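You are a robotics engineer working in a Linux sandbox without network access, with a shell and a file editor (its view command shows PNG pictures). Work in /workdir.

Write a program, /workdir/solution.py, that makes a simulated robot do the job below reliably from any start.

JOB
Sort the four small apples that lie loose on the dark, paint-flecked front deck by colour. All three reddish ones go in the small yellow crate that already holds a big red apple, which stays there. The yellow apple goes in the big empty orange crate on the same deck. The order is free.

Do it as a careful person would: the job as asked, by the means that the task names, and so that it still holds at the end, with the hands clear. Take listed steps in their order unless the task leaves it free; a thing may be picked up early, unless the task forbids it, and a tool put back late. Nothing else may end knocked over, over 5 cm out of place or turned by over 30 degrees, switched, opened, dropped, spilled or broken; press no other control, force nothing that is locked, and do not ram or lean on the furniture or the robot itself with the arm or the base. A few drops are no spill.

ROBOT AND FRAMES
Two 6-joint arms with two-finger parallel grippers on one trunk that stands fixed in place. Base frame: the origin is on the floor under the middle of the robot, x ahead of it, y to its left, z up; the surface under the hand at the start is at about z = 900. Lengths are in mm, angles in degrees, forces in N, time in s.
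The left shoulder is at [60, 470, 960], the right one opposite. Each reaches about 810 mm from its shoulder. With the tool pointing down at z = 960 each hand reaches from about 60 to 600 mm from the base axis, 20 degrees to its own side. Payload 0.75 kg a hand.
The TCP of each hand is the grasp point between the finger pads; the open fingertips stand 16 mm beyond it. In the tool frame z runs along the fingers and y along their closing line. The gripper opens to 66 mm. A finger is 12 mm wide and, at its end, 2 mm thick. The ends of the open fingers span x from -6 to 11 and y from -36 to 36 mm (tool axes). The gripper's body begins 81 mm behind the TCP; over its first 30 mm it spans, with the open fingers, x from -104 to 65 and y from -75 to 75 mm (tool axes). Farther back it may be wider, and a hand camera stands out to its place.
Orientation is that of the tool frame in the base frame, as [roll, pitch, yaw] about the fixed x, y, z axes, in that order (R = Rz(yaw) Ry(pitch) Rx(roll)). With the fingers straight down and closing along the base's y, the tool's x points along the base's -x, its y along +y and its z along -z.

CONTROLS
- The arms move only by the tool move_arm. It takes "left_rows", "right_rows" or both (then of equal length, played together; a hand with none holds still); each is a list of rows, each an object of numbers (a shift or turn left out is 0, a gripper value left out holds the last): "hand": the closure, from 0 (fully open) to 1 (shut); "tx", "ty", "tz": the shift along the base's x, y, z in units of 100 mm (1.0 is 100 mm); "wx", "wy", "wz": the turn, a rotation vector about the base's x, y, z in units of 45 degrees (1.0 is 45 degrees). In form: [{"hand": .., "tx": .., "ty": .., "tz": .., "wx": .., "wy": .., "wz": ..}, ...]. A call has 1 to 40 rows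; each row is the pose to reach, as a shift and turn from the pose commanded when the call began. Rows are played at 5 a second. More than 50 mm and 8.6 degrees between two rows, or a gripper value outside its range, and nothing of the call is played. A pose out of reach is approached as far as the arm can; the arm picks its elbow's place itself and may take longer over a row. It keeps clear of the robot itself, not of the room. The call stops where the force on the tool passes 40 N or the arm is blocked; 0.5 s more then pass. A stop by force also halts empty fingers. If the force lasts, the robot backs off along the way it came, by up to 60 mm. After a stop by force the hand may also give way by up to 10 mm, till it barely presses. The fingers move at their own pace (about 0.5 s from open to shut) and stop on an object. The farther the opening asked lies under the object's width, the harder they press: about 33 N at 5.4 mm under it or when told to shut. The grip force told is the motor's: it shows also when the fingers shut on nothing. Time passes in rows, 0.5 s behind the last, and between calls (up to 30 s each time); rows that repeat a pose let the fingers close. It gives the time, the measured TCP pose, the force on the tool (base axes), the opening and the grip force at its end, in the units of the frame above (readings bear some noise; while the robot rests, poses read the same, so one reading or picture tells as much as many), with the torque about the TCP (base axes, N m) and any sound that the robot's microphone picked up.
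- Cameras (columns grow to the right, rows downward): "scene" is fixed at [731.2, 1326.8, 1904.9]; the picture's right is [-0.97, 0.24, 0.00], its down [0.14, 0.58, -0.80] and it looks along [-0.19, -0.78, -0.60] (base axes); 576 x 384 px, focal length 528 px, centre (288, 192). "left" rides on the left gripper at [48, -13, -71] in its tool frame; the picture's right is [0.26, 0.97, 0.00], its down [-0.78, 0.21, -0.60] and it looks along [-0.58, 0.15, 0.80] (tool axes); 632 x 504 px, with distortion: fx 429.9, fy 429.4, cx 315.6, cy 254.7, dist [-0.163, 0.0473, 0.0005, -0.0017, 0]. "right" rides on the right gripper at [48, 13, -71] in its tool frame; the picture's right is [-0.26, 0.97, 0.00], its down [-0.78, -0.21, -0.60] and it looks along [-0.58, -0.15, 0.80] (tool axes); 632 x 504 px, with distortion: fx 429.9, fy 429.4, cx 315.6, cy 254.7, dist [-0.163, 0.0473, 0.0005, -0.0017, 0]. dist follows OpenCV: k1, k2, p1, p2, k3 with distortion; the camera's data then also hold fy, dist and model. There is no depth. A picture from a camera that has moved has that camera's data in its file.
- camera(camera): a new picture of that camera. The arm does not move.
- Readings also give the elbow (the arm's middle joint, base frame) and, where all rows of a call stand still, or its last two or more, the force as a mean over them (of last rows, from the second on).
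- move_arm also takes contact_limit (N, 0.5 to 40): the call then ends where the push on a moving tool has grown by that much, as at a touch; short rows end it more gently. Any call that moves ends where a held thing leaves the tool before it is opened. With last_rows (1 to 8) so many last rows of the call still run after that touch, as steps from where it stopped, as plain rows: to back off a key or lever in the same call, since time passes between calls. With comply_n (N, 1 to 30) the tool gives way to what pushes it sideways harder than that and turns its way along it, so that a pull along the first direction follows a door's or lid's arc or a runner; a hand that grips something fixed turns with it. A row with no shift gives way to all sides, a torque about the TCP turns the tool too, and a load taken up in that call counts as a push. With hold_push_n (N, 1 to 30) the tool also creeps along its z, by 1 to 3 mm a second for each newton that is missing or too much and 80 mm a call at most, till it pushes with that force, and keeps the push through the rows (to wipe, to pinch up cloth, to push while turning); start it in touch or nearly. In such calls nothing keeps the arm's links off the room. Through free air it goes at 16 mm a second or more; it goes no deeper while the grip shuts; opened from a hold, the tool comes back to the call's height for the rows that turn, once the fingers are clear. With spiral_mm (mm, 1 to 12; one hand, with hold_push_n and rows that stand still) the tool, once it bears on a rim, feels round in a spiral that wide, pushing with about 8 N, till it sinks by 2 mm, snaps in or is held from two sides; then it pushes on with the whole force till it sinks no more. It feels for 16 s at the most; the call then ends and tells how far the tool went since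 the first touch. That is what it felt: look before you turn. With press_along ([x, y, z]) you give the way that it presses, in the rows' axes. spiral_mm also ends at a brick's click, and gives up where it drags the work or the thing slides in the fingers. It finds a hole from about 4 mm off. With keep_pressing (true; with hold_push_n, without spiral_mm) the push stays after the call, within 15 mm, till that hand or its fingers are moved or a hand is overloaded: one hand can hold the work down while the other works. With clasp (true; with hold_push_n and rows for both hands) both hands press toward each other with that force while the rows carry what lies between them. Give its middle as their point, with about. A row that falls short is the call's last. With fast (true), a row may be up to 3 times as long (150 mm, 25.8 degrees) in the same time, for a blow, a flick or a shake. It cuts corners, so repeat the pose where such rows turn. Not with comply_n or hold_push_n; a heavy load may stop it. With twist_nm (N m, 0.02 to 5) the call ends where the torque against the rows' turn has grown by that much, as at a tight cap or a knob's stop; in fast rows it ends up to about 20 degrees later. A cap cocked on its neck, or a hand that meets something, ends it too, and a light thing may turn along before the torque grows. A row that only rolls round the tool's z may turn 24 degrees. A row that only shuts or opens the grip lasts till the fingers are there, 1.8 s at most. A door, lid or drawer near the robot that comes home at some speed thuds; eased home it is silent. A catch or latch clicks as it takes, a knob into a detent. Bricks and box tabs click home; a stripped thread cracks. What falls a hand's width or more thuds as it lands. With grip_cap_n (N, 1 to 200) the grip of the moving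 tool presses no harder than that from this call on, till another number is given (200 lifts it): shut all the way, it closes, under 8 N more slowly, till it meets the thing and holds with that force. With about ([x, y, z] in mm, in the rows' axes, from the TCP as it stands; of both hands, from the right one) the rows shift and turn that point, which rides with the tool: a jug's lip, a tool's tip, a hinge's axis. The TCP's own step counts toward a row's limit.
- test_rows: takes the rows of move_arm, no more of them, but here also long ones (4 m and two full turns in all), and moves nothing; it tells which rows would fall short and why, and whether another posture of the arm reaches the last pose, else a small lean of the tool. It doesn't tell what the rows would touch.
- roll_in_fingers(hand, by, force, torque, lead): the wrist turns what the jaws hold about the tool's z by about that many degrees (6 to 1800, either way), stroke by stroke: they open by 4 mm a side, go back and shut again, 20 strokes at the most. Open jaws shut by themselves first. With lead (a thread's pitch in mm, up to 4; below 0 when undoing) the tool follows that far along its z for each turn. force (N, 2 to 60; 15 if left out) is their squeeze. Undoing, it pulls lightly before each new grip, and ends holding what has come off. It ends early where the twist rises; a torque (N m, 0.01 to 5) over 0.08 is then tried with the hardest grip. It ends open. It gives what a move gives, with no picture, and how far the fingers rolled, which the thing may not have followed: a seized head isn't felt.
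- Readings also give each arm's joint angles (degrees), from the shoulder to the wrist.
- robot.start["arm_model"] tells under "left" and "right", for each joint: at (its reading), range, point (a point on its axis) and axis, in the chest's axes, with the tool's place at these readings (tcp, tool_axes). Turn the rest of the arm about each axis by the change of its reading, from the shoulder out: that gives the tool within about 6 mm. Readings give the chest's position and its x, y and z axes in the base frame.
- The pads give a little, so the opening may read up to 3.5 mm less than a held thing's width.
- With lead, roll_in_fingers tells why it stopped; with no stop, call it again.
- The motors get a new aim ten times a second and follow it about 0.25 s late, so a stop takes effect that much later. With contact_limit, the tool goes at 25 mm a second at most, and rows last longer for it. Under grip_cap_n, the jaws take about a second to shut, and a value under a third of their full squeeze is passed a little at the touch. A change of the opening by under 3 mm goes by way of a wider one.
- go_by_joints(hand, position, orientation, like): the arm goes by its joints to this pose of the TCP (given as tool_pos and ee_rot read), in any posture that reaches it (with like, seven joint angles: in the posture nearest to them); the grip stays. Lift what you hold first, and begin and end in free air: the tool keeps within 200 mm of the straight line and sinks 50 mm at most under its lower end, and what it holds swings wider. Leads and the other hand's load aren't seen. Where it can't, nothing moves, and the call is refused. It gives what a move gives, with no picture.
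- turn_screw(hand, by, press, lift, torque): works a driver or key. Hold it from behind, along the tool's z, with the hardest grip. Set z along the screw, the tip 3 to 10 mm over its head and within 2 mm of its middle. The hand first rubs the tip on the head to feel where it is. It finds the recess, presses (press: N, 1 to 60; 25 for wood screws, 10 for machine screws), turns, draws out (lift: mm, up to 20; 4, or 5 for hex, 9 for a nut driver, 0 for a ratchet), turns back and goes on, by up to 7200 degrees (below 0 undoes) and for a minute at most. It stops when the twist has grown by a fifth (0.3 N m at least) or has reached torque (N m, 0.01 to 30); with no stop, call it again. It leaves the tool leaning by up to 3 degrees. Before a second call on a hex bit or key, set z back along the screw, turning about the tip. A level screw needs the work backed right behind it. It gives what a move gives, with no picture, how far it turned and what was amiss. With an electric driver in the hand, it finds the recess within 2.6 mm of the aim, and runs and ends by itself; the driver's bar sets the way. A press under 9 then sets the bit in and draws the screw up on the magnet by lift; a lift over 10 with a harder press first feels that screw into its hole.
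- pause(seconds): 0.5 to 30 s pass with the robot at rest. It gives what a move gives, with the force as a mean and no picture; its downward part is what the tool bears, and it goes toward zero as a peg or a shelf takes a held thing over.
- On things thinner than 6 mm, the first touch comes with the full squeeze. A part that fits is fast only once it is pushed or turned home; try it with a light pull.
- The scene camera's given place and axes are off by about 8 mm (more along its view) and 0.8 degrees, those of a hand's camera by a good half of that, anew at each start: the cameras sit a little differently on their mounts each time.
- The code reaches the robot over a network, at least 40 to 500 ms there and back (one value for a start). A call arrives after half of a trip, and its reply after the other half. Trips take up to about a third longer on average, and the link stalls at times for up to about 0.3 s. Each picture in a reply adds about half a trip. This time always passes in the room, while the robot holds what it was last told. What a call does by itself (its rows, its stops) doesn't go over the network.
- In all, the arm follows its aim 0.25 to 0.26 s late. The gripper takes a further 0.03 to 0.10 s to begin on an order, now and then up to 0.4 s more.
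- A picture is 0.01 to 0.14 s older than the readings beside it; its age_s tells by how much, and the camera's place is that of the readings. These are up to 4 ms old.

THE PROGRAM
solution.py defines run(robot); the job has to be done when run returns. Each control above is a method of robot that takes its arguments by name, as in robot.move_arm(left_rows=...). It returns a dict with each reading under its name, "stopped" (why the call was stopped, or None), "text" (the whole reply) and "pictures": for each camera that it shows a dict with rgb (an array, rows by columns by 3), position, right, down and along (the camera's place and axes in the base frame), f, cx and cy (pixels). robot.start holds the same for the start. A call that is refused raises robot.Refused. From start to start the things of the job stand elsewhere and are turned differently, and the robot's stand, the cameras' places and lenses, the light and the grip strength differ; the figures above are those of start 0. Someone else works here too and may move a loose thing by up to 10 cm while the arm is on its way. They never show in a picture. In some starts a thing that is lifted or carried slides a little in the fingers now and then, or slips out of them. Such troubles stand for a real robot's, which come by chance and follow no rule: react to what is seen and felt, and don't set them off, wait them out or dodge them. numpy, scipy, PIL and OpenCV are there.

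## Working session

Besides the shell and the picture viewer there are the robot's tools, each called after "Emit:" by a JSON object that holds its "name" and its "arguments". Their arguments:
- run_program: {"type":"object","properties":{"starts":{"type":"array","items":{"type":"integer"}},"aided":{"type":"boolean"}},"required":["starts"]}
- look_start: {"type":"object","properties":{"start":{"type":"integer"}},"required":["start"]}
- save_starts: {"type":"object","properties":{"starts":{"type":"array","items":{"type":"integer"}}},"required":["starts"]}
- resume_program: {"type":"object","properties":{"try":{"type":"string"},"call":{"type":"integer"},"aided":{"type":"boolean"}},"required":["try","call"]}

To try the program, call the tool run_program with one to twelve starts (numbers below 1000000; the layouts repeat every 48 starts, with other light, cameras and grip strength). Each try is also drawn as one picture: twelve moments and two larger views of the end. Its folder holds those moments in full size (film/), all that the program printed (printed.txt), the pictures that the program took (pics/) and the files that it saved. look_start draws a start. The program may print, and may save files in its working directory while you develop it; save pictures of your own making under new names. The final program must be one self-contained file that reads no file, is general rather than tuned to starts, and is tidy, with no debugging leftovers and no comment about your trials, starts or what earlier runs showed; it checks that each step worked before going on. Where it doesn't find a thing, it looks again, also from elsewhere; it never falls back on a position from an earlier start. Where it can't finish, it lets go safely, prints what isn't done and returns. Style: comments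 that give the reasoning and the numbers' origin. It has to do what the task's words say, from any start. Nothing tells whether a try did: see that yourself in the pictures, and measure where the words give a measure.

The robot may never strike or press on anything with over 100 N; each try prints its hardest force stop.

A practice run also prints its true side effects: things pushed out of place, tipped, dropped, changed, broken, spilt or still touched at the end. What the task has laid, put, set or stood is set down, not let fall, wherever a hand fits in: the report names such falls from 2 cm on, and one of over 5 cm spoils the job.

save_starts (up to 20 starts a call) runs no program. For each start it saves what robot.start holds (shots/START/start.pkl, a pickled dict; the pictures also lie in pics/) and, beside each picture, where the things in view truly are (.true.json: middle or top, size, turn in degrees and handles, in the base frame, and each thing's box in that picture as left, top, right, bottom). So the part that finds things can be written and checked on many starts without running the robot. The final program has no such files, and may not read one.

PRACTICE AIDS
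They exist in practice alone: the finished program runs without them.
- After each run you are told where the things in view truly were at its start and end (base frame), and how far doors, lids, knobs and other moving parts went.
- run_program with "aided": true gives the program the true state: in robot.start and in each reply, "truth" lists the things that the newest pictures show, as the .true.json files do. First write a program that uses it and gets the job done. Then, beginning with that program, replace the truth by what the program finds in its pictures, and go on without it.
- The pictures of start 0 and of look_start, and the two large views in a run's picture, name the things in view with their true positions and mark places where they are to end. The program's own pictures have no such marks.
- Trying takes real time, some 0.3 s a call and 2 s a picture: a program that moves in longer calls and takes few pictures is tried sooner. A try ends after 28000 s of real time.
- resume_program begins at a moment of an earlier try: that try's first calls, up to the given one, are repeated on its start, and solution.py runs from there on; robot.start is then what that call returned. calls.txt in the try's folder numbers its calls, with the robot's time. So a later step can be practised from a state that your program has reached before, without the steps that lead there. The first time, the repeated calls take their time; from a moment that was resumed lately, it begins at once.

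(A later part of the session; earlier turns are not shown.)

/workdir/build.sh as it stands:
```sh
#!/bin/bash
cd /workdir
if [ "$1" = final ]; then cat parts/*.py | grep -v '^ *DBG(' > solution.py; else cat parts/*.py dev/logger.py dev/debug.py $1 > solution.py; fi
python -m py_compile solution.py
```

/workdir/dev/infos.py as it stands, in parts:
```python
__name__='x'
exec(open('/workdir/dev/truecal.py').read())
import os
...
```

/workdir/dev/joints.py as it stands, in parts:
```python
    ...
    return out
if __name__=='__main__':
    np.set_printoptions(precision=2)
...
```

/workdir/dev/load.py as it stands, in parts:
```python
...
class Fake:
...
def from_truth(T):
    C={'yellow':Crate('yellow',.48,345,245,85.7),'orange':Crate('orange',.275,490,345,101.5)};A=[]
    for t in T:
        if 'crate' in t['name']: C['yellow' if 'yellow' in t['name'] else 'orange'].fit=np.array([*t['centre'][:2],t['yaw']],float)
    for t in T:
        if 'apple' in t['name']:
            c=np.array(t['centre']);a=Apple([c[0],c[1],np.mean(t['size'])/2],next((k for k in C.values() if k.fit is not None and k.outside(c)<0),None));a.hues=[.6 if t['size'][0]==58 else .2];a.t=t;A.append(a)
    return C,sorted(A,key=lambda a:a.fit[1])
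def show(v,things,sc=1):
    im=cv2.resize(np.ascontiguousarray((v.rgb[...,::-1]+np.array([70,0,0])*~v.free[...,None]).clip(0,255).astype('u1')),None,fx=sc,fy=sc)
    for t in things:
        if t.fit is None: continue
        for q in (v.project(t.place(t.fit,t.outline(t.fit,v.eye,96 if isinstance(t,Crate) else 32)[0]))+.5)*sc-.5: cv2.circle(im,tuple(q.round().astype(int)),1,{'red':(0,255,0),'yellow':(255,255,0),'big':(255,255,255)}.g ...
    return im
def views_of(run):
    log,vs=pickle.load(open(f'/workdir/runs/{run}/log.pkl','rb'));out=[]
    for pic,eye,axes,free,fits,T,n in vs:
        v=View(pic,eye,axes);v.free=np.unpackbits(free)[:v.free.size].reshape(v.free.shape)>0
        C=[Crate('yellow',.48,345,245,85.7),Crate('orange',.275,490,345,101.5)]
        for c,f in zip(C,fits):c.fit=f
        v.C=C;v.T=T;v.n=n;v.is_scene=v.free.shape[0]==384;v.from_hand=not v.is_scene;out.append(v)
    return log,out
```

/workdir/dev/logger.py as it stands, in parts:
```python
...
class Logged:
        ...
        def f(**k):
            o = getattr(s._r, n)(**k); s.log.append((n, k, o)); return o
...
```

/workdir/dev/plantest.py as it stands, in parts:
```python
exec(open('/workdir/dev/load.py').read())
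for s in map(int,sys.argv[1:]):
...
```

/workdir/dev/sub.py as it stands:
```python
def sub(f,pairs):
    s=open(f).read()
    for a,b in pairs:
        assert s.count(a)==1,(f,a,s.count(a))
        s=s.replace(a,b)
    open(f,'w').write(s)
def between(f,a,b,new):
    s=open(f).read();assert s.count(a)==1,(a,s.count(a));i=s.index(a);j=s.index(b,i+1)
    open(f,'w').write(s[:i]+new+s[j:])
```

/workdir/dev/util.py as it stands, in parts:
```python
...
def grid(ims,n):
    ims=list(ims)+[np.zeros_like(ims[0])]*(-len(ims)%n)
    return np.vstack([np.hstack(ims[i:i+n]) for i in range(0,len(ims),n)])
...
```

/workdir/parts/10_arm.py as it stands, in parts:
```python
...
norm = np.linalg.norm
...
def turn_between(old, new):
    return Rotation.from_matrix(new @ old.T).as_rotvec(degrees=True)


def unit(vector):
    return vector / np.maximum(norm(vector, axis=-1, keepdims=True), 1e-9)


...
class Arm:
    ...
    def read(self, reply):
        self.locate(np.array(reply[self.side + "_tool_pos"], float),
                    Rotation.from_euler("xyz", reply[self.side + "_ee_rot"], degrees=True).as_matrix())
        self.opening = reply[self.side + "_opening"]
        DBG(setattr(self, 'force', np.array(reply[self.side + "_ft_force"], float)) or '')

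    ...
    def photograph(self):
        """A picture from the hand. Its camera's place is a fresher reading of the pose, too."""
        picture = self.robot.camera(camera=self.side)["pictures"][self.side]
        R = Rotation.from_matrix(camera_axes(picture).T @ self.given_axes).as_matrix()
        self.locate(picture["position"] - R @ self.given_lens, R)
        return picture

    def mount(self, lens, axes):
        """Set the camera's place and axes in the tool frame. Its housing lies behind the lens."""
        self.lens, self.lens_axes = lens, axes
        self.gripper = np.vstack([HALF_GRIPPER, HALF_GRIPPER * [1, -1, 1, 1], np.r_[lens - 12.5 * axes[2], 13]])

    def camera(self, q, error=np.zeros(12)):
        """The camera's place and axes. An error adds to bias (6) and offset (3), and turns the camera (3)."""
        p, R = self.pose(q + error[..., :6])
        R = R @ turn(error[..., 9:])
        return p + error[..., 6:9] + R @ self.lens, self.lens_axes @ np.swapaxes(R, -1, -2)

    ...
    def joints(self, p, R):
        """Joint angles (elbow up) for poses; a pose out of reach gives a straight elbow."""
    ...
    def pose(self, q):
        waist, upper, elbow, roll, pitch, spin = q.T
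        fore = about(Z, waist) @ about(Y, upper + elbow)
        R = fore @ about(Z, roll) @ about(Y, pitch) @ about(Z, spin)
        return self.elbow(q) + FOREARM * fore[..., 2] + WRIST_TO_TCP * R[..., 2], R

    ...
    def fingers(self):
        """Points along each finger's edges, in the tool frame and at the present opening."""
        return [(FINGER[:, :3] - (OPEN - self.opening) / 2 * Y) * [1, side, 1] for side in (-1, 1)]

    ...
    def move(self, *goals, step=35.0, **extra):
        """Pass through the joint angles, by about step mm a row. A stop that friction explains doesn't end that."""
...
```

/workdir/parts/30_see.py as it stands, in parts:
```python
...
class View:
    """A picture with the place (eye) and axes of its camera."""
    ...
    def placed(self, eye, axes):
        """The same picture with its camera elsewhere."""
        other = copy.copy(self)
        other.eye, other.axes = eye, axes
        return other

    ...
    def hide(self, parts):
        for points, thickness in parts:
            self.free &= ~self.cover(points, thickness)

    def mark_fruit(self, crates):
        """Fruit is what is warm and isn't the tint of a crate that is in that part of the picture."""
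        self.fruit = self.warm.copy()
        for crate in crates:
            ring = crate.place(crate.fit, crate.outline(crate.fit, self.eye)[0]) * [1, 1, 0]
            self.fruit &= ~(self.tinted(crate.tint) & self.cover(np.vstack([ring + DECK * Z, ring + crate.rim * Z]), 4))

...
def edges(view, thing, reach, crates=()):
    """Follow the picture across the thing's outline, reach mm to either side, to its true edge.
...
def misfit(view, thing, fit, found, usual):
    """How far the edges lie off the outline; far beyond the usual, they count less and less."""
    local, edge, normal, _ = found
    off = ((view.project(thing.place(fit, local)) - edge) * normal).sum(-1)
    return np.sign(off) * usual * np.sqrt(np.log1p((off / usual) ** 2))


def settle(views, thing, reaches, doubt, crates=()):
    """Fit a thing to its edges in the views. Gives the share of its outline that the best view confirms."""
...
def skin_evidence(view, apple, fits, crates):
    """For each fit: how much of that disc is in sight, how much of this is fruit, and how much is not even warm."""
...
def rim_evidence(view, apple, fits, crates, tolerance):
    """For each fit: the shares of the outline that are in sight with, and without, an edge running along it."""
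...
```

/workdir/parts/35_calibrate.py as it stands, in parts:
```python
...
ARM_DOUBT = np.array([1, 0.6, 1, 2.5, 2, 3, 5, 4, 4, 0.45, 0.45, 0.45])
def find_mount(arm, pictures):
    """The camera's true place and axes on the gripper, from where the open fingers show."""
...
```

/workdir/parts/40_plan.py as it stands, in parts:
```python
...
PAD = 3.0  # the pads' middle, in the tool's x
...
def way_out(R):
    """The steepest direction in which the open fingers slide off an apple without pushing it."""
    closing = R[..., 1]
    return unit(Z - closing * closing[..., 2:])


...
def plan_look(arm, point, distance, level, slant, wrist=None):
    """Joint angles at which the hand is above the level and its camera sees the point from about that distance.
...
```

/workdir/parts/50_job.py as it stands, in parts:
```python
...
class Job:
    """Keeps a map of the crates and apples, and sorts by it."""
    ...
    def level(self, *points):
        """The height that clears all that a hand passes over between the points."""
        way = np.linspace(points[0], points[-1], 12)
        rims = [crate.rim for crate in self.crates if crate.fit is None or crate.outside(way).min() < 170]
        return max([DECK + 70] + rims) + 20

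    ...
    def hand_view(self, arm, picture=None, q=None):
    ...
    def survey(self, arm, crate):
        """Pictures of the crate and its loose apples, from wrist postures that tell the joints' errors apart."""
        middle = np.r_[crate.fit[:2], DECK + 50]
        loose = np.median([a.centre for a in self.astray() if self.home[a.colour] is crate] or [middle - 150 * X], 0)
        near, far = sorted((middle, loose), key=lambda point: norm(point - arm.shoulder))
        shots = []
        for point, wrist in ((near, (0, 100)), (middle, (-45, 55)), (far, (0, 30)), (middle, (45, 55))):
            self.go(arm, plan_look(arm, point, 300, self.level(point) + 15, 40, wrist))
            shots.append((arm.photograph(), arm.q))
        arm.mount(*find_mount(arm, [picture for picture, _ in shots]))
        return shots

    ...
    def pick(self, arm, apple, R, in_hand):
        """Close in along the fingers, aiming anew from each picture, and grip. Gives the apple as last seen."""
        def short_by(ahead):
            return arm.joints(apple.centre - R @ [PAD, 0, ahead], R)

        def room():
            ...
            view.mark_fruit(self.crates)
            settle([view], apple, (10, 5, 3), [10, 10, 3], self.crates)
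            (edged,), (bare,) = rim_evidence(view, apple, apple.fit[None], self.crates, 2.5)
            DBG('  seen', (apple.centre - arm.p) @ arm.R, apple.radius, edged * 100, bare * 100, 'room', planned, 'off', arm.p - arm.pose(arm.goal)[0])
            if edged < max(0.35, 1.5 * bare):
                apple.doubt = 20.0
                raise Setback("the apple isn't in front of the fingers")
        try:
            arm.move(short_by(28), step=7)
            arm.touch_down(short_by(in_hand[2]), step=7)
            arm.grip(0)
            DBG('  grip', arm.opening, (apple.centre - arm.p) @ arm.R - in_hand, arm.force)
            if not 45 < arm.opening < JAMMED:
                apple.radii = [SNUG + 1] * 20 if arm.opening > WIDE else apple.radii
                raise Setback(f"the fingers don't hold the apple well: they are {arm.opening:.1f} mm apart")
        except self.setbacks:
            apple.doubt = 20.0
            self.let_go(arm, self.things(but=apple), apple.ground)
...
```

View /workdir/g.png

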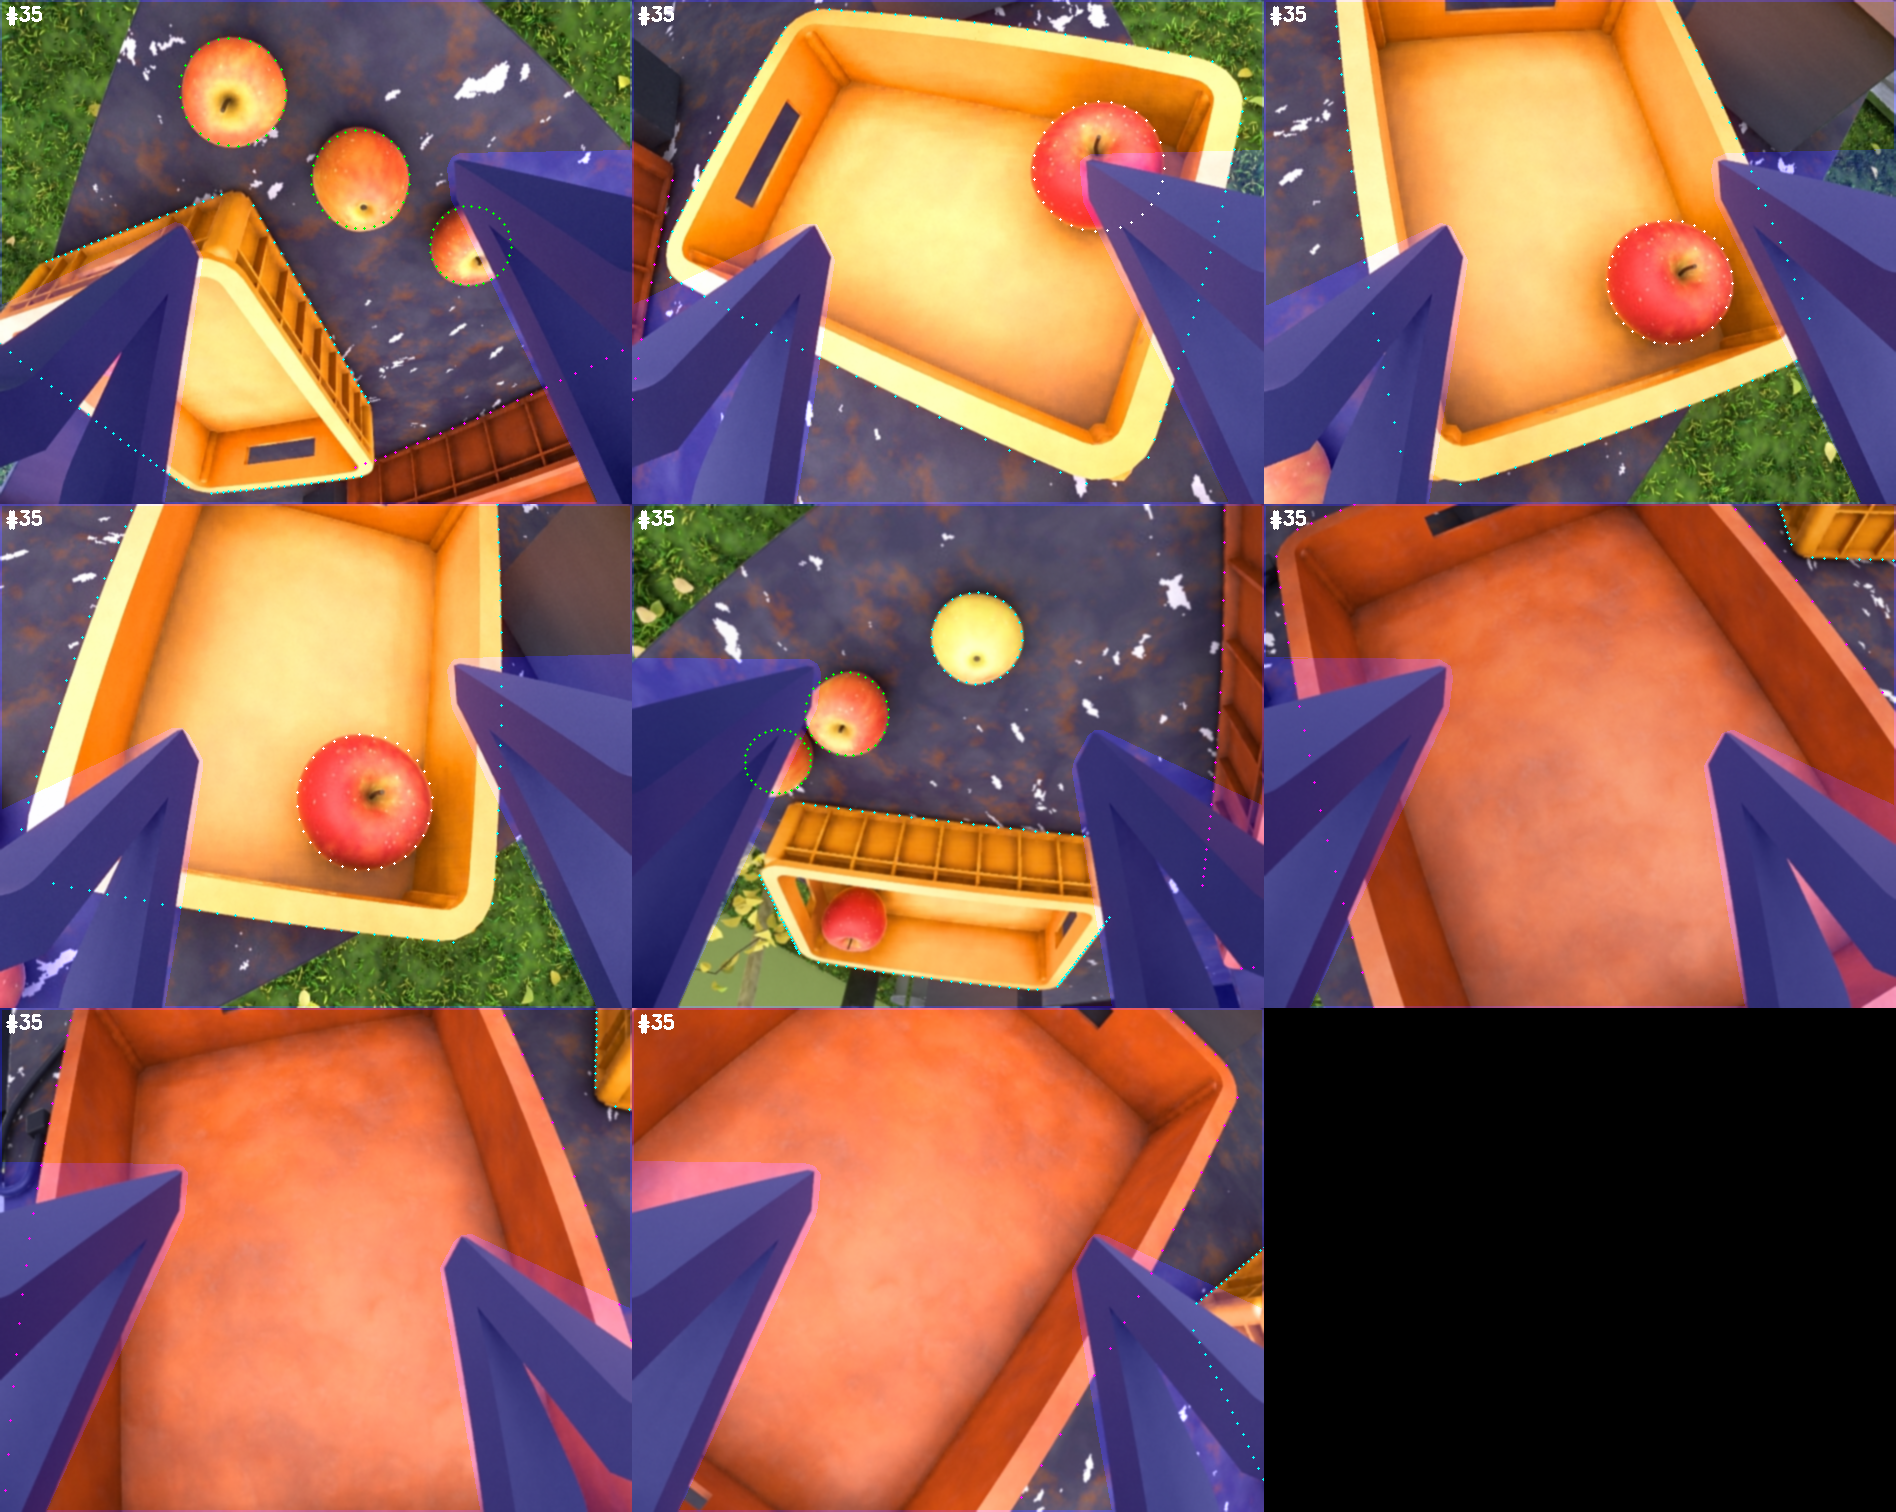

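```bash
cd /workdir && cat > dev/truecal.py <<'E'
exec(open('/workdir/dev/load.py').read())
def hand_shots(run):
    log=pickle.load(open(f'/workdir/runs/{run}/log.pkl','rb'))[0];job=Job(Fake(log[0][2]));A={a.side:a for a in job.arms};S={'left':[],'right':[]};T={}
    for i,(n,k,o) in enumerate(log):
        for t in o.get('truth') or []:T[t['size'][0]]=t
        if 'left_opening' in o:last=o
        if n=='camera' and k['camera']!='scene':
            a=A[k['camera']];a.robot.camera=lambda camera,o=o:o;pic=a.photograph();S[a.side].append(dict(i=i,pic=pic,p=a.p,R=a.R,q=a.q,op=last[a.side+'_opening'],T=list(T.values()),age=pic.get('age_s')))
    for h,a in A.items():
        a.mount(*find_mount(a,[s['pic'] for s in S[h][:4]]))
        for s in S[h]:
            a.opening=s['op'];a.loaded=s['op']<65;s['v']=job.hand_view(a,s['pic'],s['q'])
            C,s['A']=from_truth(s['T']);s['C']=list(C.values())
    return job,A,S,log
def online(run):
    l=[l for l in open(f'/workdir/runs/{run}/dbg.txt') if ' calib ' in l][-1].split('[')
    return dict(right=np.array(l[1].split(']')[0].split(),float),left=np.array(l[2].split(']')[0].split(),float))
if __name__=='__main__':
  for run in sys.argv[1:]:
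    job,A,S,log=hand_shots(run)
    for h,e0 in online(run).items():
        e=e0.copy();SS=S[h][:40];a=A[h]
        V=lambda s,e:s['v'].placed(*a.camera(s['q'],e))
        for s in SS:
            v=V(s,e);v.mark_fruit(s['C']);s['rays']=[]
            for b in s['A']:
                if b.crate or b.t['centre'][2]>940 or norm(b.centre-s['p'])<25:continue
                true=np.array(b.t['centre'],float)+Z*{58:0,60:3,61:3,66:0}[b.t['size'][0]];b.fit[2]+=1.5
                if skin_evidence(v,b,b.fit[None],s['C'])[0][0]<.8:continue
                settle([v],b,(18,12,8,4,3),[20,20,3],s['C'])
                if rim_evidence(v,b,b.fit[None],s['C'],2)[0][0]>.7:s['rays'].append((v.axes@unit(b.centre-v.eye),true,int(b.t['size'][0])))
        def ray(s,e,r):v=V(s,e);d=r[1]-v.eye;u=r[0]@v.axes;return d-u*(d@u)
        for reach in(20,10,4,3):
            F=[(s,c,edges(V(s,e),c,reach)) for s in SS for c in s['C']];F=[f for f in F if len(f[2][0])>4]
            e=least_squares(lambda e:np.concatenate([.5*misfit(V(s,e),c,c.fit,f,reach/2) for s,c,f in F]+[e/ARM_DOUBT]+[ray(s,e,r)/2 for s in SS for r in s['rays']]),e,ftol=1e-4).x
        print(run,h,'\n online',e0,'\n true  ',e,'mount',a.lens-a.given_lens,turn_between(a.given_axes.T,a.lens_axes.T))
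        for s in SS:
            m=[np.abs(f[3]) for ss,c,f in F if ss is s];m=np.concatenate(m) if m else np.zeros(1);ex=''
            if s['op']<65 and s['op']>40:
                t=min([t for t in s['T'] if t['size'][0]<70],key=lambda t:norm(t['centre']-s['p']));p,R=a.pose(s['q']+e[:6]);ex='in hand %s'%((t['centre']-p-e[6:9])@R)
            print('  ',s['i'],s['q'].round().astype(int),'edges',len(m),'%.1f'%m.mean(),[(r[2],'%.1f'%norm(ray(s,e,r))) for r in s['rays']],ex,'tcp err',a.pose(s['q']+e[:6])[0]+e[6:9]-a.pose(s['q']+e0[:6])[0]-e0[6:9])
E
python dev/truecal.py 010_start13 > /tmp/a.txt & python dev/truecal.py 010_start4 > /tmp/b.txt; wait; cat /tmp/a.txt /tmp/b.txt
```

```text
010_start13 right 
 online [ 0.4  0.2  0.1 -3.3  1.4  1.5  1.2  1.7  1.5 -0.2 -0.   0. ] 
 true   [ 1.2 -0.1  0.4 -3.1  1.4  1.4  7.6  0.4  1.7 -0.2 -0.   0. ] mount [5.3 1.6 0.5] [0.  0.1 0.4]
   10 [ 45   9  66   0 101  -5] edges 43 0.6 [(61, '1.6'), (66, '3.3')]  tcp err [0.9 2.1 0.4]
   13 [  43   21   65  -40   55 -122] edges 25 0.9 []  tcp err [0.6 5.3 0.3]
   17 [ 31  11  81   0  30 150] edges 18 0.5 []  tcp err [0.6 5.4 0.3]
   19 [ 15  22  63  40  56 100] edges 16 0.5 []  tcp err [1.3 6.4 0.9]
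   70 [ 27  31  54  18 113  22] edges 10 0.5 [(61, '1.5')]  tcp err [1.5 3.8 1.1]
   74 [ 37 -21 128  -2  29  -2] edges 36 1.0 [(66, '4.7')]  tcp err [ 1.7  2.1 -0.5]
   76 [ 37 -12 129  -2  23  -2] edges 22 1.0 [(61, '0.9')]  tcp err [ 1.5  2.3 -0.2]
   78 [ 37  -7 127  -4  20   0] edges 9 0.7 [(61, '0.4')]  tcp err [ 1.3  2.5 -0.1]
   82 [ 36   0 125  -6  15   2] edges 1 0.0 [] in hand [ 8.3  0.9 -0.8] tcp err [1.2 2.8 0.1]
   87 [ 29  46  40   8  34 -26] edges 5 0.9 [] in hand [ 9.3 -0.3 -1.5] tcp err [0.2 7.6 1. ]
   90 [ 28  54  41   8  32 -27] edges 1 0.0 [] in hand [ 9.6 -0.4 -2.5] tcp err [0.3 7.8 1.1]
   95 [ 28  30  47   8  57 150] edges 13 0.5 []  tcp err [0.5 6.5 0.8]
   98 [ 44  24  65  20  71 119] edges 1 0.0 [(66, '2.0'), (60, '1.0')]  tcp err [-1.   3.   0.8]
   102 [ 71  39  48 -38  91  86] edges 18 2.1 [(66, '2.2')]  tcp err [-1.1  2.1  0.7]
   106 [ 33  34  46  27 103  61] edges 6 0.5 [(66, '1.2')]  tcp err [0.2 3.8 1.2]
   110 [ 35  -7 115  34  32 -48] edges 26 1.0 [(60, '2.3')]  tcp err [0.5 2.5 0. ]
   112 [ 37   1 115  36  27 -50] edges 19 0.9 [(66, '4.1')]  tcp err [0.3 2.6 0.2]
   114 [ 37   4 115  38  24 -53] edges 9 0.5 [(66, '2.9')]  tcp err [0.2 2.6 0.3]
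   118 [ 39  10 111  41  21 -55] edges 1 0.0 [] in hand [-3.6 -2.2 11.8] tcp err [-0.   2.8  0.5]
   123 [ 22  44  40  46  65 -74] edges 5 1.6 [] in hand [-1.4 -2.8 11.1] tcp err [0.1 6.6 1.4]
   126 [ 22  52  41  46  63 -74] edges 1 0.0 [] in hand [-1.8 -3.2 10. ] tcp err [0.3 6.8 1.5]
   134 [ 29  29  47   9  63 149] edges 18 0.7 []  tcp err [0.5 6.1 0.8]
   137 [ 44  24  65  20  71 119] edges 1 0.0 [(60, '1.1')]  tcp err [-1.   3.   0.8]
   142 [  59   32   51  -11   85 -105] edges 1 0.0 [(60, '1.3')]  tcp err [-1.1  2.5  0.8]
   144 [  59   35   54  -11   80 -105] edges 1 0.0 [(60, '1.9')]  tcp err [-1.2  2.6  0.8]
   146 [  58   36   57  -11   77 -104] edges 1 0.0 [(60, '2.3')]  tcp err [-1.2  2.7  0.8]
   150 [  57   38   59  -11   72 -104] edges 1 0.0 [] in hand [ 5.1 -1.   4.7] tcp err [-1.2  2.8  0.9]
   156 [ 26  40  33  10  89 149] edges 1 0.0 [] in hand [ 5.2 -0.7  4.1] tcp err [1.1 6.  1.1]
   159 [ 26  49  37  11  85 149] edges 1 0.0 [] in hand [4.8 0.1 4.4] tcp err [1.1 6.2 1.2]
   163 [ 27  28  46  10  70 144] edges 15 0.4 []  tcp err [0.8 6.  0.8]
010_start13 left 
 online [ 0.7 -0.2  0.1 -3.8 -2.7 -5.8 -4.1  2.4  1.9  0.1 -0.1 -0.1] 
 true   [ 1.   0.1 -0.1 -3.7 -2.6 -5.9 -9.7  3.8  3.5  0.2 -0.2 -0.1] mount [ 4.6 -3.3  3.2] [-0.3 -0.2 -0.2]
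   24 [-49  14  60   0 101   3] edges 47 0.9 [(60, '1.3'), (58, '1.6')]  tcp err [-2.8  2.8  0.2]
   28 [  8   0  91 -42  55 -96] edges 18 0.7 []  tcp err [-4.5  4.4  0. ]
   30 [ -11  -10  103   -1   32 -144] edges 17 0.3 []  tcp err [-4.   4.1  0.2]
   34 [-26   0  90  41  56 129] edges 10 0.8 []  tcp err [-3.9  4.1  0.4]
   40 [-38  20  70 -18  82 -93] edges 5 0.5 [(58, '0.6')]  tcp err [-2.9  3.4 -0.1]
   44 [-48  32  47   4 101 -11] edges 8 1.2 [(58, '1.1')]  tcp err [-2.8  3.4 -0.1]
   46 [-48  34  55   4  94 -11] edges 8 1.0 [(58, '1.2')]  tcp err [-2.9  3.5 -0.1]
   48 [-48  34  59   4  90 -11] edges 8 1.1 [(58, '1.1')]  tcp err [-2.9  3.6 -0.1]
   52 [-48  35  64   4  83 -10] edges 1 0.0 [] in hand [ 1.7  0.1 -1.5] tcp err [-3.   3.6 -0.1]
   57 [-11  24  58   4  90   7] edges 5 1.6 [] in hand [ 2.3  0.9 -1.1] tcp err [-4.5  4.6 -0. ]
   60 [-10  36  60   4  86   7] edges 1 0.0 [] in hand [ 1.3 -0.3 -0.1] tcp err [-4.9  4.8 -0.1]
   65 [  -7   23   48   -3   88 -137] edges 5 0.5 []  tcp err [-4.4  4.8 -0.2]
010_start4 right 
 online [-0.4  0.1 -0.1  1.   1.4  2.2  1.7 -1.3  1.2 -0.1 -0.6  0. ] 
 true   [-0.3 -0.5  0.5  1.   1.3  2.1  5.2 -0.9 -0.2 -0.2 -0.7  0. ] mount [-5.7 -1.9  2.5] [-0.1 -0.5  0.4]
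   6 [ 35   1  77   0 101  -1] edges 33 0.7 [(61, '1.5'), (66, '3.6'), (60, '0.8')]  tcp err [ 0.5 -0.7 -0.7]
   10 [  37   20   66  -41   55 -127] edges 21 0.8 []  tcp err [0.6 0.2 0.6]
   14 [ 24   9  83   1  31 141] edges 20 0.5 []  tcp err [0.1 0.4 0. ]
   16 [ 8 20 67 41 56 90] edges 21 0.4 []  tcp err [0.3 1.3 0.4]
   69 [ 33  35  46  22 107  54] edges 8 0.2 [(60, '1.8')]  tcp err [0.9 0.1 1. ]
   73 [ 44  27  59  -1  92 -20] edges 12 0.3 [(60, '1.0')]  tcp err [ 0.9 -0.5  0.7]
   75 [ 44  28  65  -1  87 -20] edges 10 0.4 [(60, '1.1')]  tcp err [ 1.  -0.4  0.8]
   77 [ 44  28  68  -1  83 -20] edges 5 1.4 [(60, '1.0')]  tcp err [ 1.  -0.4  0.8]
   81 [ 44  29  73  -1  77 -20] edges 1 0.0 [] in hand [3.8 0.6 1.3] tcp err [ 1.  -0.4  0.8]
   86 [24 48 37 14 35  5] edges 1 0.0 [] in hand [ 7.1  0.2 -2.1] tcp err [1.2 1.4 1.7]
   89 [24 55 39 14 32  4] edges 1 0.0 [] in hand [ 7.   1.  -1.7] tcp err [1.6 1.5 1.9]
   94 [ 23  31  46   4  55 150] edges 16 0.5 []  tcp err [0.7 0.9 1.1]
   98 [ 22  33  49   2 121 -10] edges 14 0.4 [(61, '0.6')]  tcp err [1.  0.5 0.9]
   102 [ 25 -16 117  -3  46 -26] edges 47 1.2 []  tcp err [ 0.2 -0.1 -1.5]
   104 [ 24  -8 119  -3  41 -27] edges 28 1.6 [(61, '0.5')]  tcp err [ 0.2 -0.1 -1.1]
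   106 [ 24  -4 118  -3  37 -27] edges 21 1.5 [(61, '1.1')]  tcp err [ 0.2  0.  -0.8]
   110 [ 24   1 118  -3  33 -27] edges 1 0.0 [] in hand [7.7 0.2 3.8] tcp err [ 0.2  0.1 -0.5]
   115 [ 18  43  37  12  57 -72] edges 1 0.0 [] in hand [10.4  1.7  4.8] tcp err [1.2 1.4 1.6]
   118 [ 18  51  38  12  54 -72] edges 1 0.0 [] in hand [10.1  2.6  2.7] tcp err [1.6 1.5 1.8]
   124 [ 20  30  46   6  59 144] edges 19 0.5 []  tcp err [0.7 1.  1. ]
   128 [ 24  34  48  20 112  39] edges 11 0.3 [(66, '1.5')]  tcp err [0.9 0.5 1. ]
   132 [ 38  35  47  -9 108 -30] edges 12 0.3 [(66, '1.6')]  tcp err [1.2 0.  1.1]
   134 [ 38  34  55  -9 101 -30] edges 7 0.3 [(66, '1.7')]  tcp err [1.2 0.  1. ]
   136 [ 37  33  62  -9  96 -30] edges 1 0.0 [(66, '2.0')]  tcp err [ 1.1 -0.   1. ]
   140 [ 37  32  69  -9  89 -29] edges 1 0.0 [] in hand [ 3.4 -1.7  3.3] tcp err [ 1.1 -0.   0.9]
   145 [  28   42   34  -16   80 -122] edges 1 0.0 [] in hand [ 4.7 -1.6  5.9] tcp err [1.3 0.9 1.5]
   148 [  27   50   37  -16   77 -122] edges 1 0.0 [] in hand [ 4.3 -2.   5.5] tcp err [1.7 1.1 1.7]
   156 [ 22  27  47   1  65 154] edges 19 0.4 []  tcp err [0.6 0.8 0.9]
010_start4 left 
 online [-1.3 -0.1  0.1  3.7 -1.7 -0.3 -3.2  1.6 -0.4 -0.5 -0.1 -0. ] 
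 true   [-1.4  0.1 -0.3  4.6 -0.7 -0.7 -2.1 -4.2 -2.1  0.  -0.1 -0. ] mount [ 0.7  1.6 -7.3] [-0.3  0.1 -0.3]
   21 [-12  22  47  -1  99   7] edges 1 0.0 []  tcp err [-0.7 -3.3 -1.4]
   25 [  5   2  88 -41  55 -98] edges 1 0.0 []  tcp err [-0.5 -6.3 -3.3]
   28 [ -57   -2   99   -2   30 -144] edges 13 0.7 [(60, '1.6'), (58, '1.6')]  tcp err [ 1.3 -5.1 -2.6]
   32 [-29   3  88  41  55 126] edges 8 0.6 []  tcp err [ 1.2 -3.3  0.4]
   38 [ -51   35   46   -7   74 -154] edges 1 0.0 [(58, '2.4')]  tcp err [ 1.2 -3.2 -2.4]
   42 [-52  37  49  -6  75   7] edges 22 1.5 [(58, '1.5')]  tcp err [ 1.3 -3.2 -2. ]
   44 [-52  39  49  -6  72   8] edges 16 1.2 [(58, '1.7')]  tcp err [ 1.2 -3.3 -2.1]
   46 [-52  42  47  -6  71   8] edges 15 1.3 [(58, '1.5')]  tcp err [ 1.2 -3.3 -2.1]
   50 [-52  46  45  -6  69   8] edges 1 0.0 [] in hand [ 4.6  1.1 -0.2] tcp err [ 1.1 -3.3 -2.2]
   55 [-6 26 59 -3 65  0] edges 1 0.0 [] in hand [ 3.2  0.  -4.2] tcp err [-0.4 -4.1 -2.2]
   58 [-6 37 61 -3 62 -1] edges 1 0.0 [] in hand [ 4.7  0.2 -4.6] tcp err [-0.4 -4.2 -1.9]
   63 [  -5   25   48  -12   79 -137] edges 6 1.0 []  tcp err [-0.6 -3.9 -2.6]
```

```bash
cd /workdir && cat > dev/heldtest.py <<'E'
__name__='x'
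exec(open('/workdir/dev/truecal.py').read())
class Held(Apple):
    def place(self, fit, local):
        fit = fit[..., None, :]
        return local * fit[..., 2:] + fit @ np.array([X, Z, 0 * Y])
ims=[]
for run in sys.argv[1:]:
    job,A,S,log=hand_shots(run)
    for h,a in A.items():
        for s in S[h]:
            if not 40<s['op']<65:continue
            t=min([t for t in s['T'] if t['size'][0]<70],key=lambda t:norm(t['centre']-s['p']));r={58:30,60:32,61:33,66:33}[t['size'][0]]
            v=View(s['pic'],a.lens,a.lens_axes);a.opening=s['op'];v.hide([(f,1.5) for f in a.fingers()])
            b=Held([4,3,r],None);sh=settle([v],b,(12,6,3),[8,8,.8])
            print(run,s['i'],t['size'][0],b.fit,'%.2f'%sh,np.ravel(rim_evidence(v,b,b.fit[None],[],2))*100)
            ims.append(cv2.putText(cv2.resize(show(v,[b]),(316,252)),'#%d'%s['i'],(5,20),0,.6,(255,255,255),2))
cv2.imwrite('g.png',grid(ims[:24],6))
E
python dev/heldtest.py 010_start13 010_start4
```

```text
010_start13 52 58.0 [ 1.9 -1.5 29.8] 0.65 [70.7  4.3]
010_start13 57 58.0 [ 1.6 -1.4 30. ] 0.60 [68.7  6.3]
010_start13 60 58.0 [ 1.7 -1.4 29.9] 0.60 [68.1  6.9]
010_start13 82 61.0 [ 4.1 -3.6 33.3] 0.50 [57.6 14.3]
010_start13 87 61.0 [ 3.9  6.5 33. ] 0.54 [59.8 15.2]
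010_start13 90 61.0 [ 3.7  6.3 33. ] 0.58 [63.2 14.9]
010_start13 118 66.0 [ 1.5  6.6 33.2] 0.62 [70.  11.3]
010_start13 123 66.0 [ 3.1  6.6 33.1] 0.56 [73.4  7.8]
010_start13 126 66.0 [ 3.8  6.4 32.9] 0.58 [63.4 17.8]
010_start13 150 60.0 [ 3.4  1.2 32. ] 0.75 [71.9  0. ]
010_start13 156 60.0 [ 3.4  1.6 32.1] 0.73 [75.  0.]
010_start13 159 60.0 [ 3.2  1.9 32.2] 0.73 [75.  0.]
010_start4 50 58.0 [ 5.5 -2.2 30. ] 0.73 [73.7  1.3]
010_start4 55 58.0 [ 5.4 -1.8 30.1] 0.73 [74.4  0.6]
010_start4 58 58.0 [ 6.4 -1.8 30.3] 0.67 [71.4  3.6]
010_start4 81 60.0 [ 2.5  1.  31.7] 0.73 [74.9  0.1]
010_start4 86 60.0 [ 2.3 -2.7 32. ] 0.52 [68.6  3.3]
010_start4 89 60.0 [ 2.3 -4.7 31.9] 0.54 [56.  12.8]
010_start4 110 61.0 [ 6.1  4.4 32.4] 0.48 [57.2  8.5]
010_start4 115 61.0 [ 5.7  4.  32.3] 0.46 [71.3  0.6]
010_start4 118 61.0 [-0.5  0.2 33. ] 0.29 [35.8 36. ]
010_start4 140 66.0 [ 3.4  4.  32.5] 0.60 [70.1 11.1]
010_start4 145 66.0 [ 4.1  4.9 32.5] 0.60 [68.1 16.3]
010_start4 148 66.0 [ 4.2  4.7 32.3] 0.56 [72.5 11.9]
numpy/_core/fromnumeric.py:3860: RuntimeWarning: Mean of empty slice.
  return _methods._mean(a, axis=axis, dtype=dtype,
numpy/_core/_methods.py:144: RuntimeWarning: invalid value encountered in scalar divide
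  ret = ret.dtype.type(ret / rcount)
```

View /workdir/g.png

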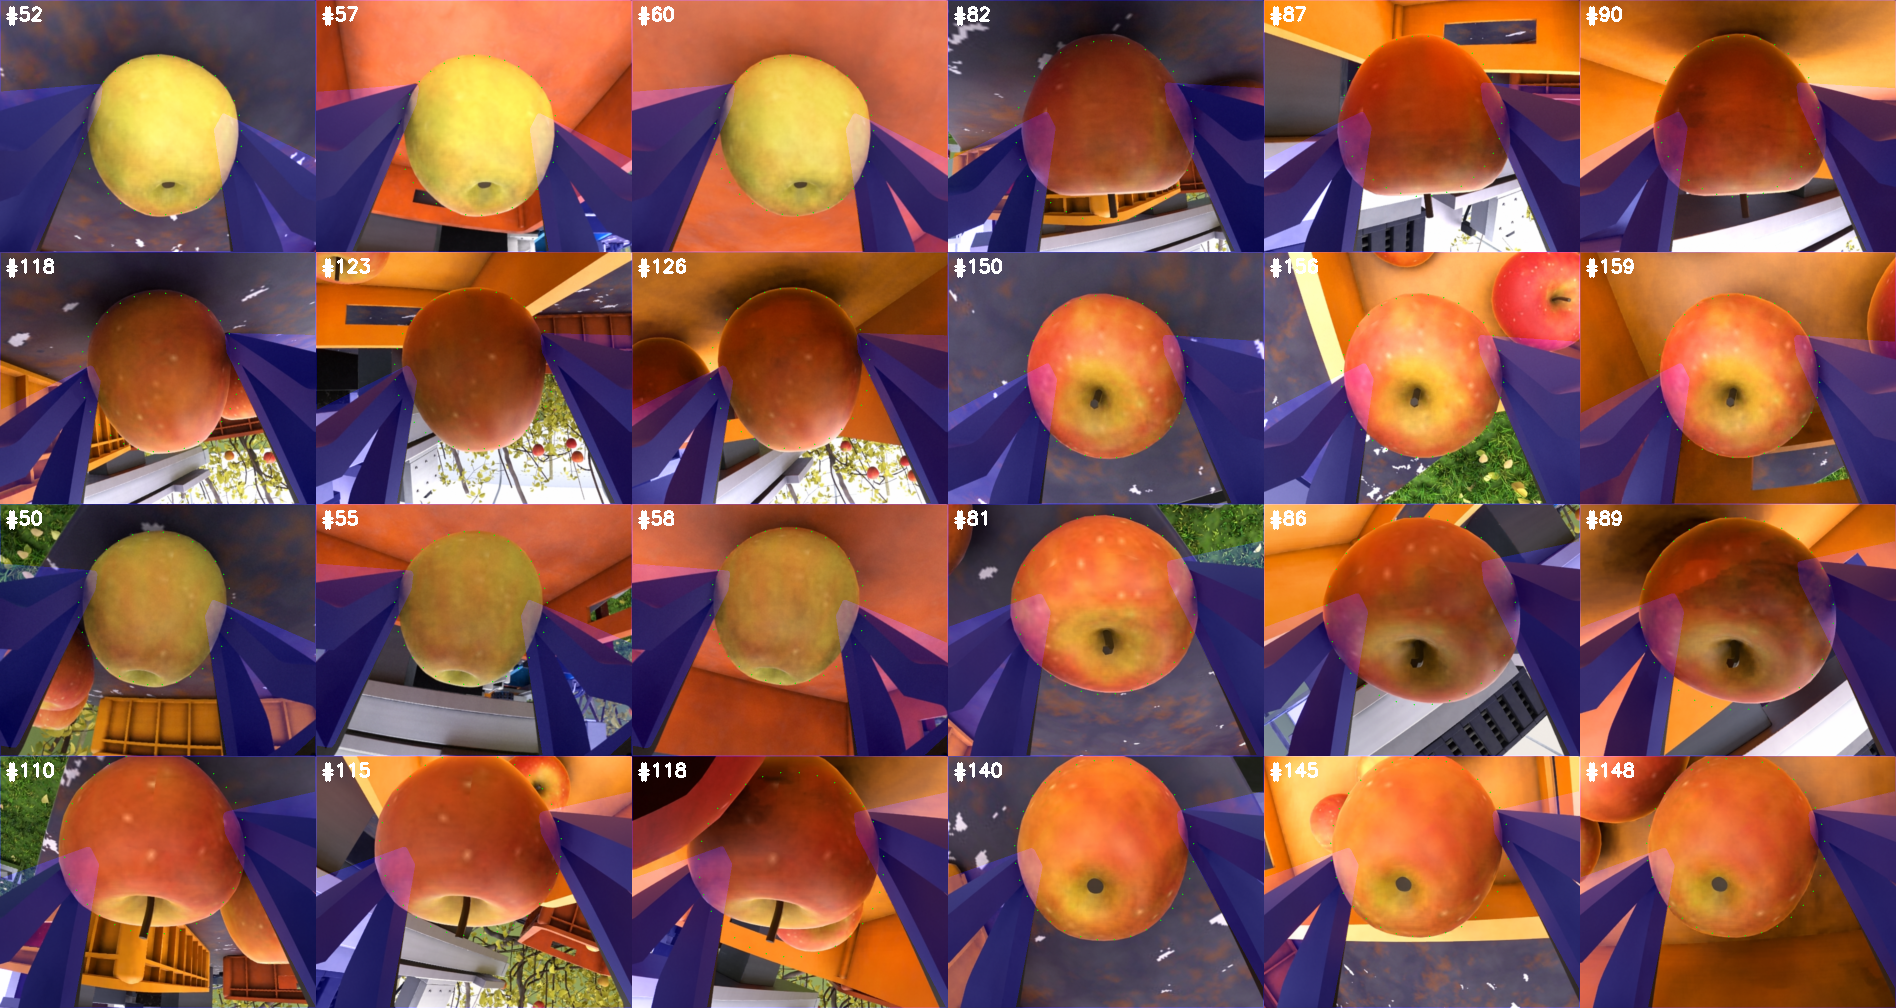

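```bash
cd /workdir && python - <<'E'
exec(open('dev/sub.py').read())
sub('parts/50_job.py',[('''            arm.move(short_by(28), step=7)
''','''            # The last stretch is downward: then fingers that rub on the apple can't push it away.
            arm.move(short_by(in_hand[2], 25), step=7)
'''),('''        def short_by(ahead):
            return arm.joints(apple.centre - R @ [PAD, 0, ahead], R)
''','''        def short_by(ahead, above=0):
            return arm.joints(apple.centre - R @ [PAD, 0, ahead] + above * way_out(R), R)
'''),('''plan_look(arm, point, 300, self.level(point) + 15, 40, wrist))''','''plan_look(arm, point, 2.2 * crate.half[0], self.level(point) + 15, 40, wrist))''')])
E
cat > dev/moved.py <<'E'
exec(open('/workdir/dev/load.py').read())
for run in sys.argv[1:]:
    log=pickle.load(open(f'{run}/log.pkl','rb'))[0];T={};prev={}
    for i,(n,k,o) in enumerate(log):
        if 'left_opening' in o:last=o
        for key in T:
            T[key][1]=min(T[key][1],*[norm(T[key][0]-last[h+'_tool_pos']) for h in('left','right')])
        for t in o.get('truth') or []:
            key=t['size'][0];c=np.array(t['centre'],float)
            d=min(norm(c-last[h+'_tool_pos']) for h in('left','right'))
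            if key in T and norm(T[key][0]-c)>3 and (T[key][1]>45 or key>70):print(run,i,key,T[key][0],'->',c,'hand %.0f'%T[key][1])
            T[key]=[c,d]
E
python dev/moved.py runs/008* runs/009* runs/010*; ./build.sh
```

```text
runs/009_start11 71 80.0 [ 742. -221.  945.] -> [ 743. -224.  945.] hand 107
runs/009_start11 129 61.0 [ 657. -123.  936.] -> [ 657. -118.  936.] hand 74
runs/009_start15 102 60.0 [ 636. -141.  935.] -> [ 636. -154.  934.] hand 48
runs/009_start15 126 60.0 [ 636. -153.  934.] -> [ 637. -150.  934.] hand 65
runs/009_start6 125 61.0 [ 658. -208.  935.] -> [ 659. -205.  935.] hand 89
runs/009_start6 127 61.0 [ 659. -205.  935.] -> [ 660. -202.  935.] hand 92
```

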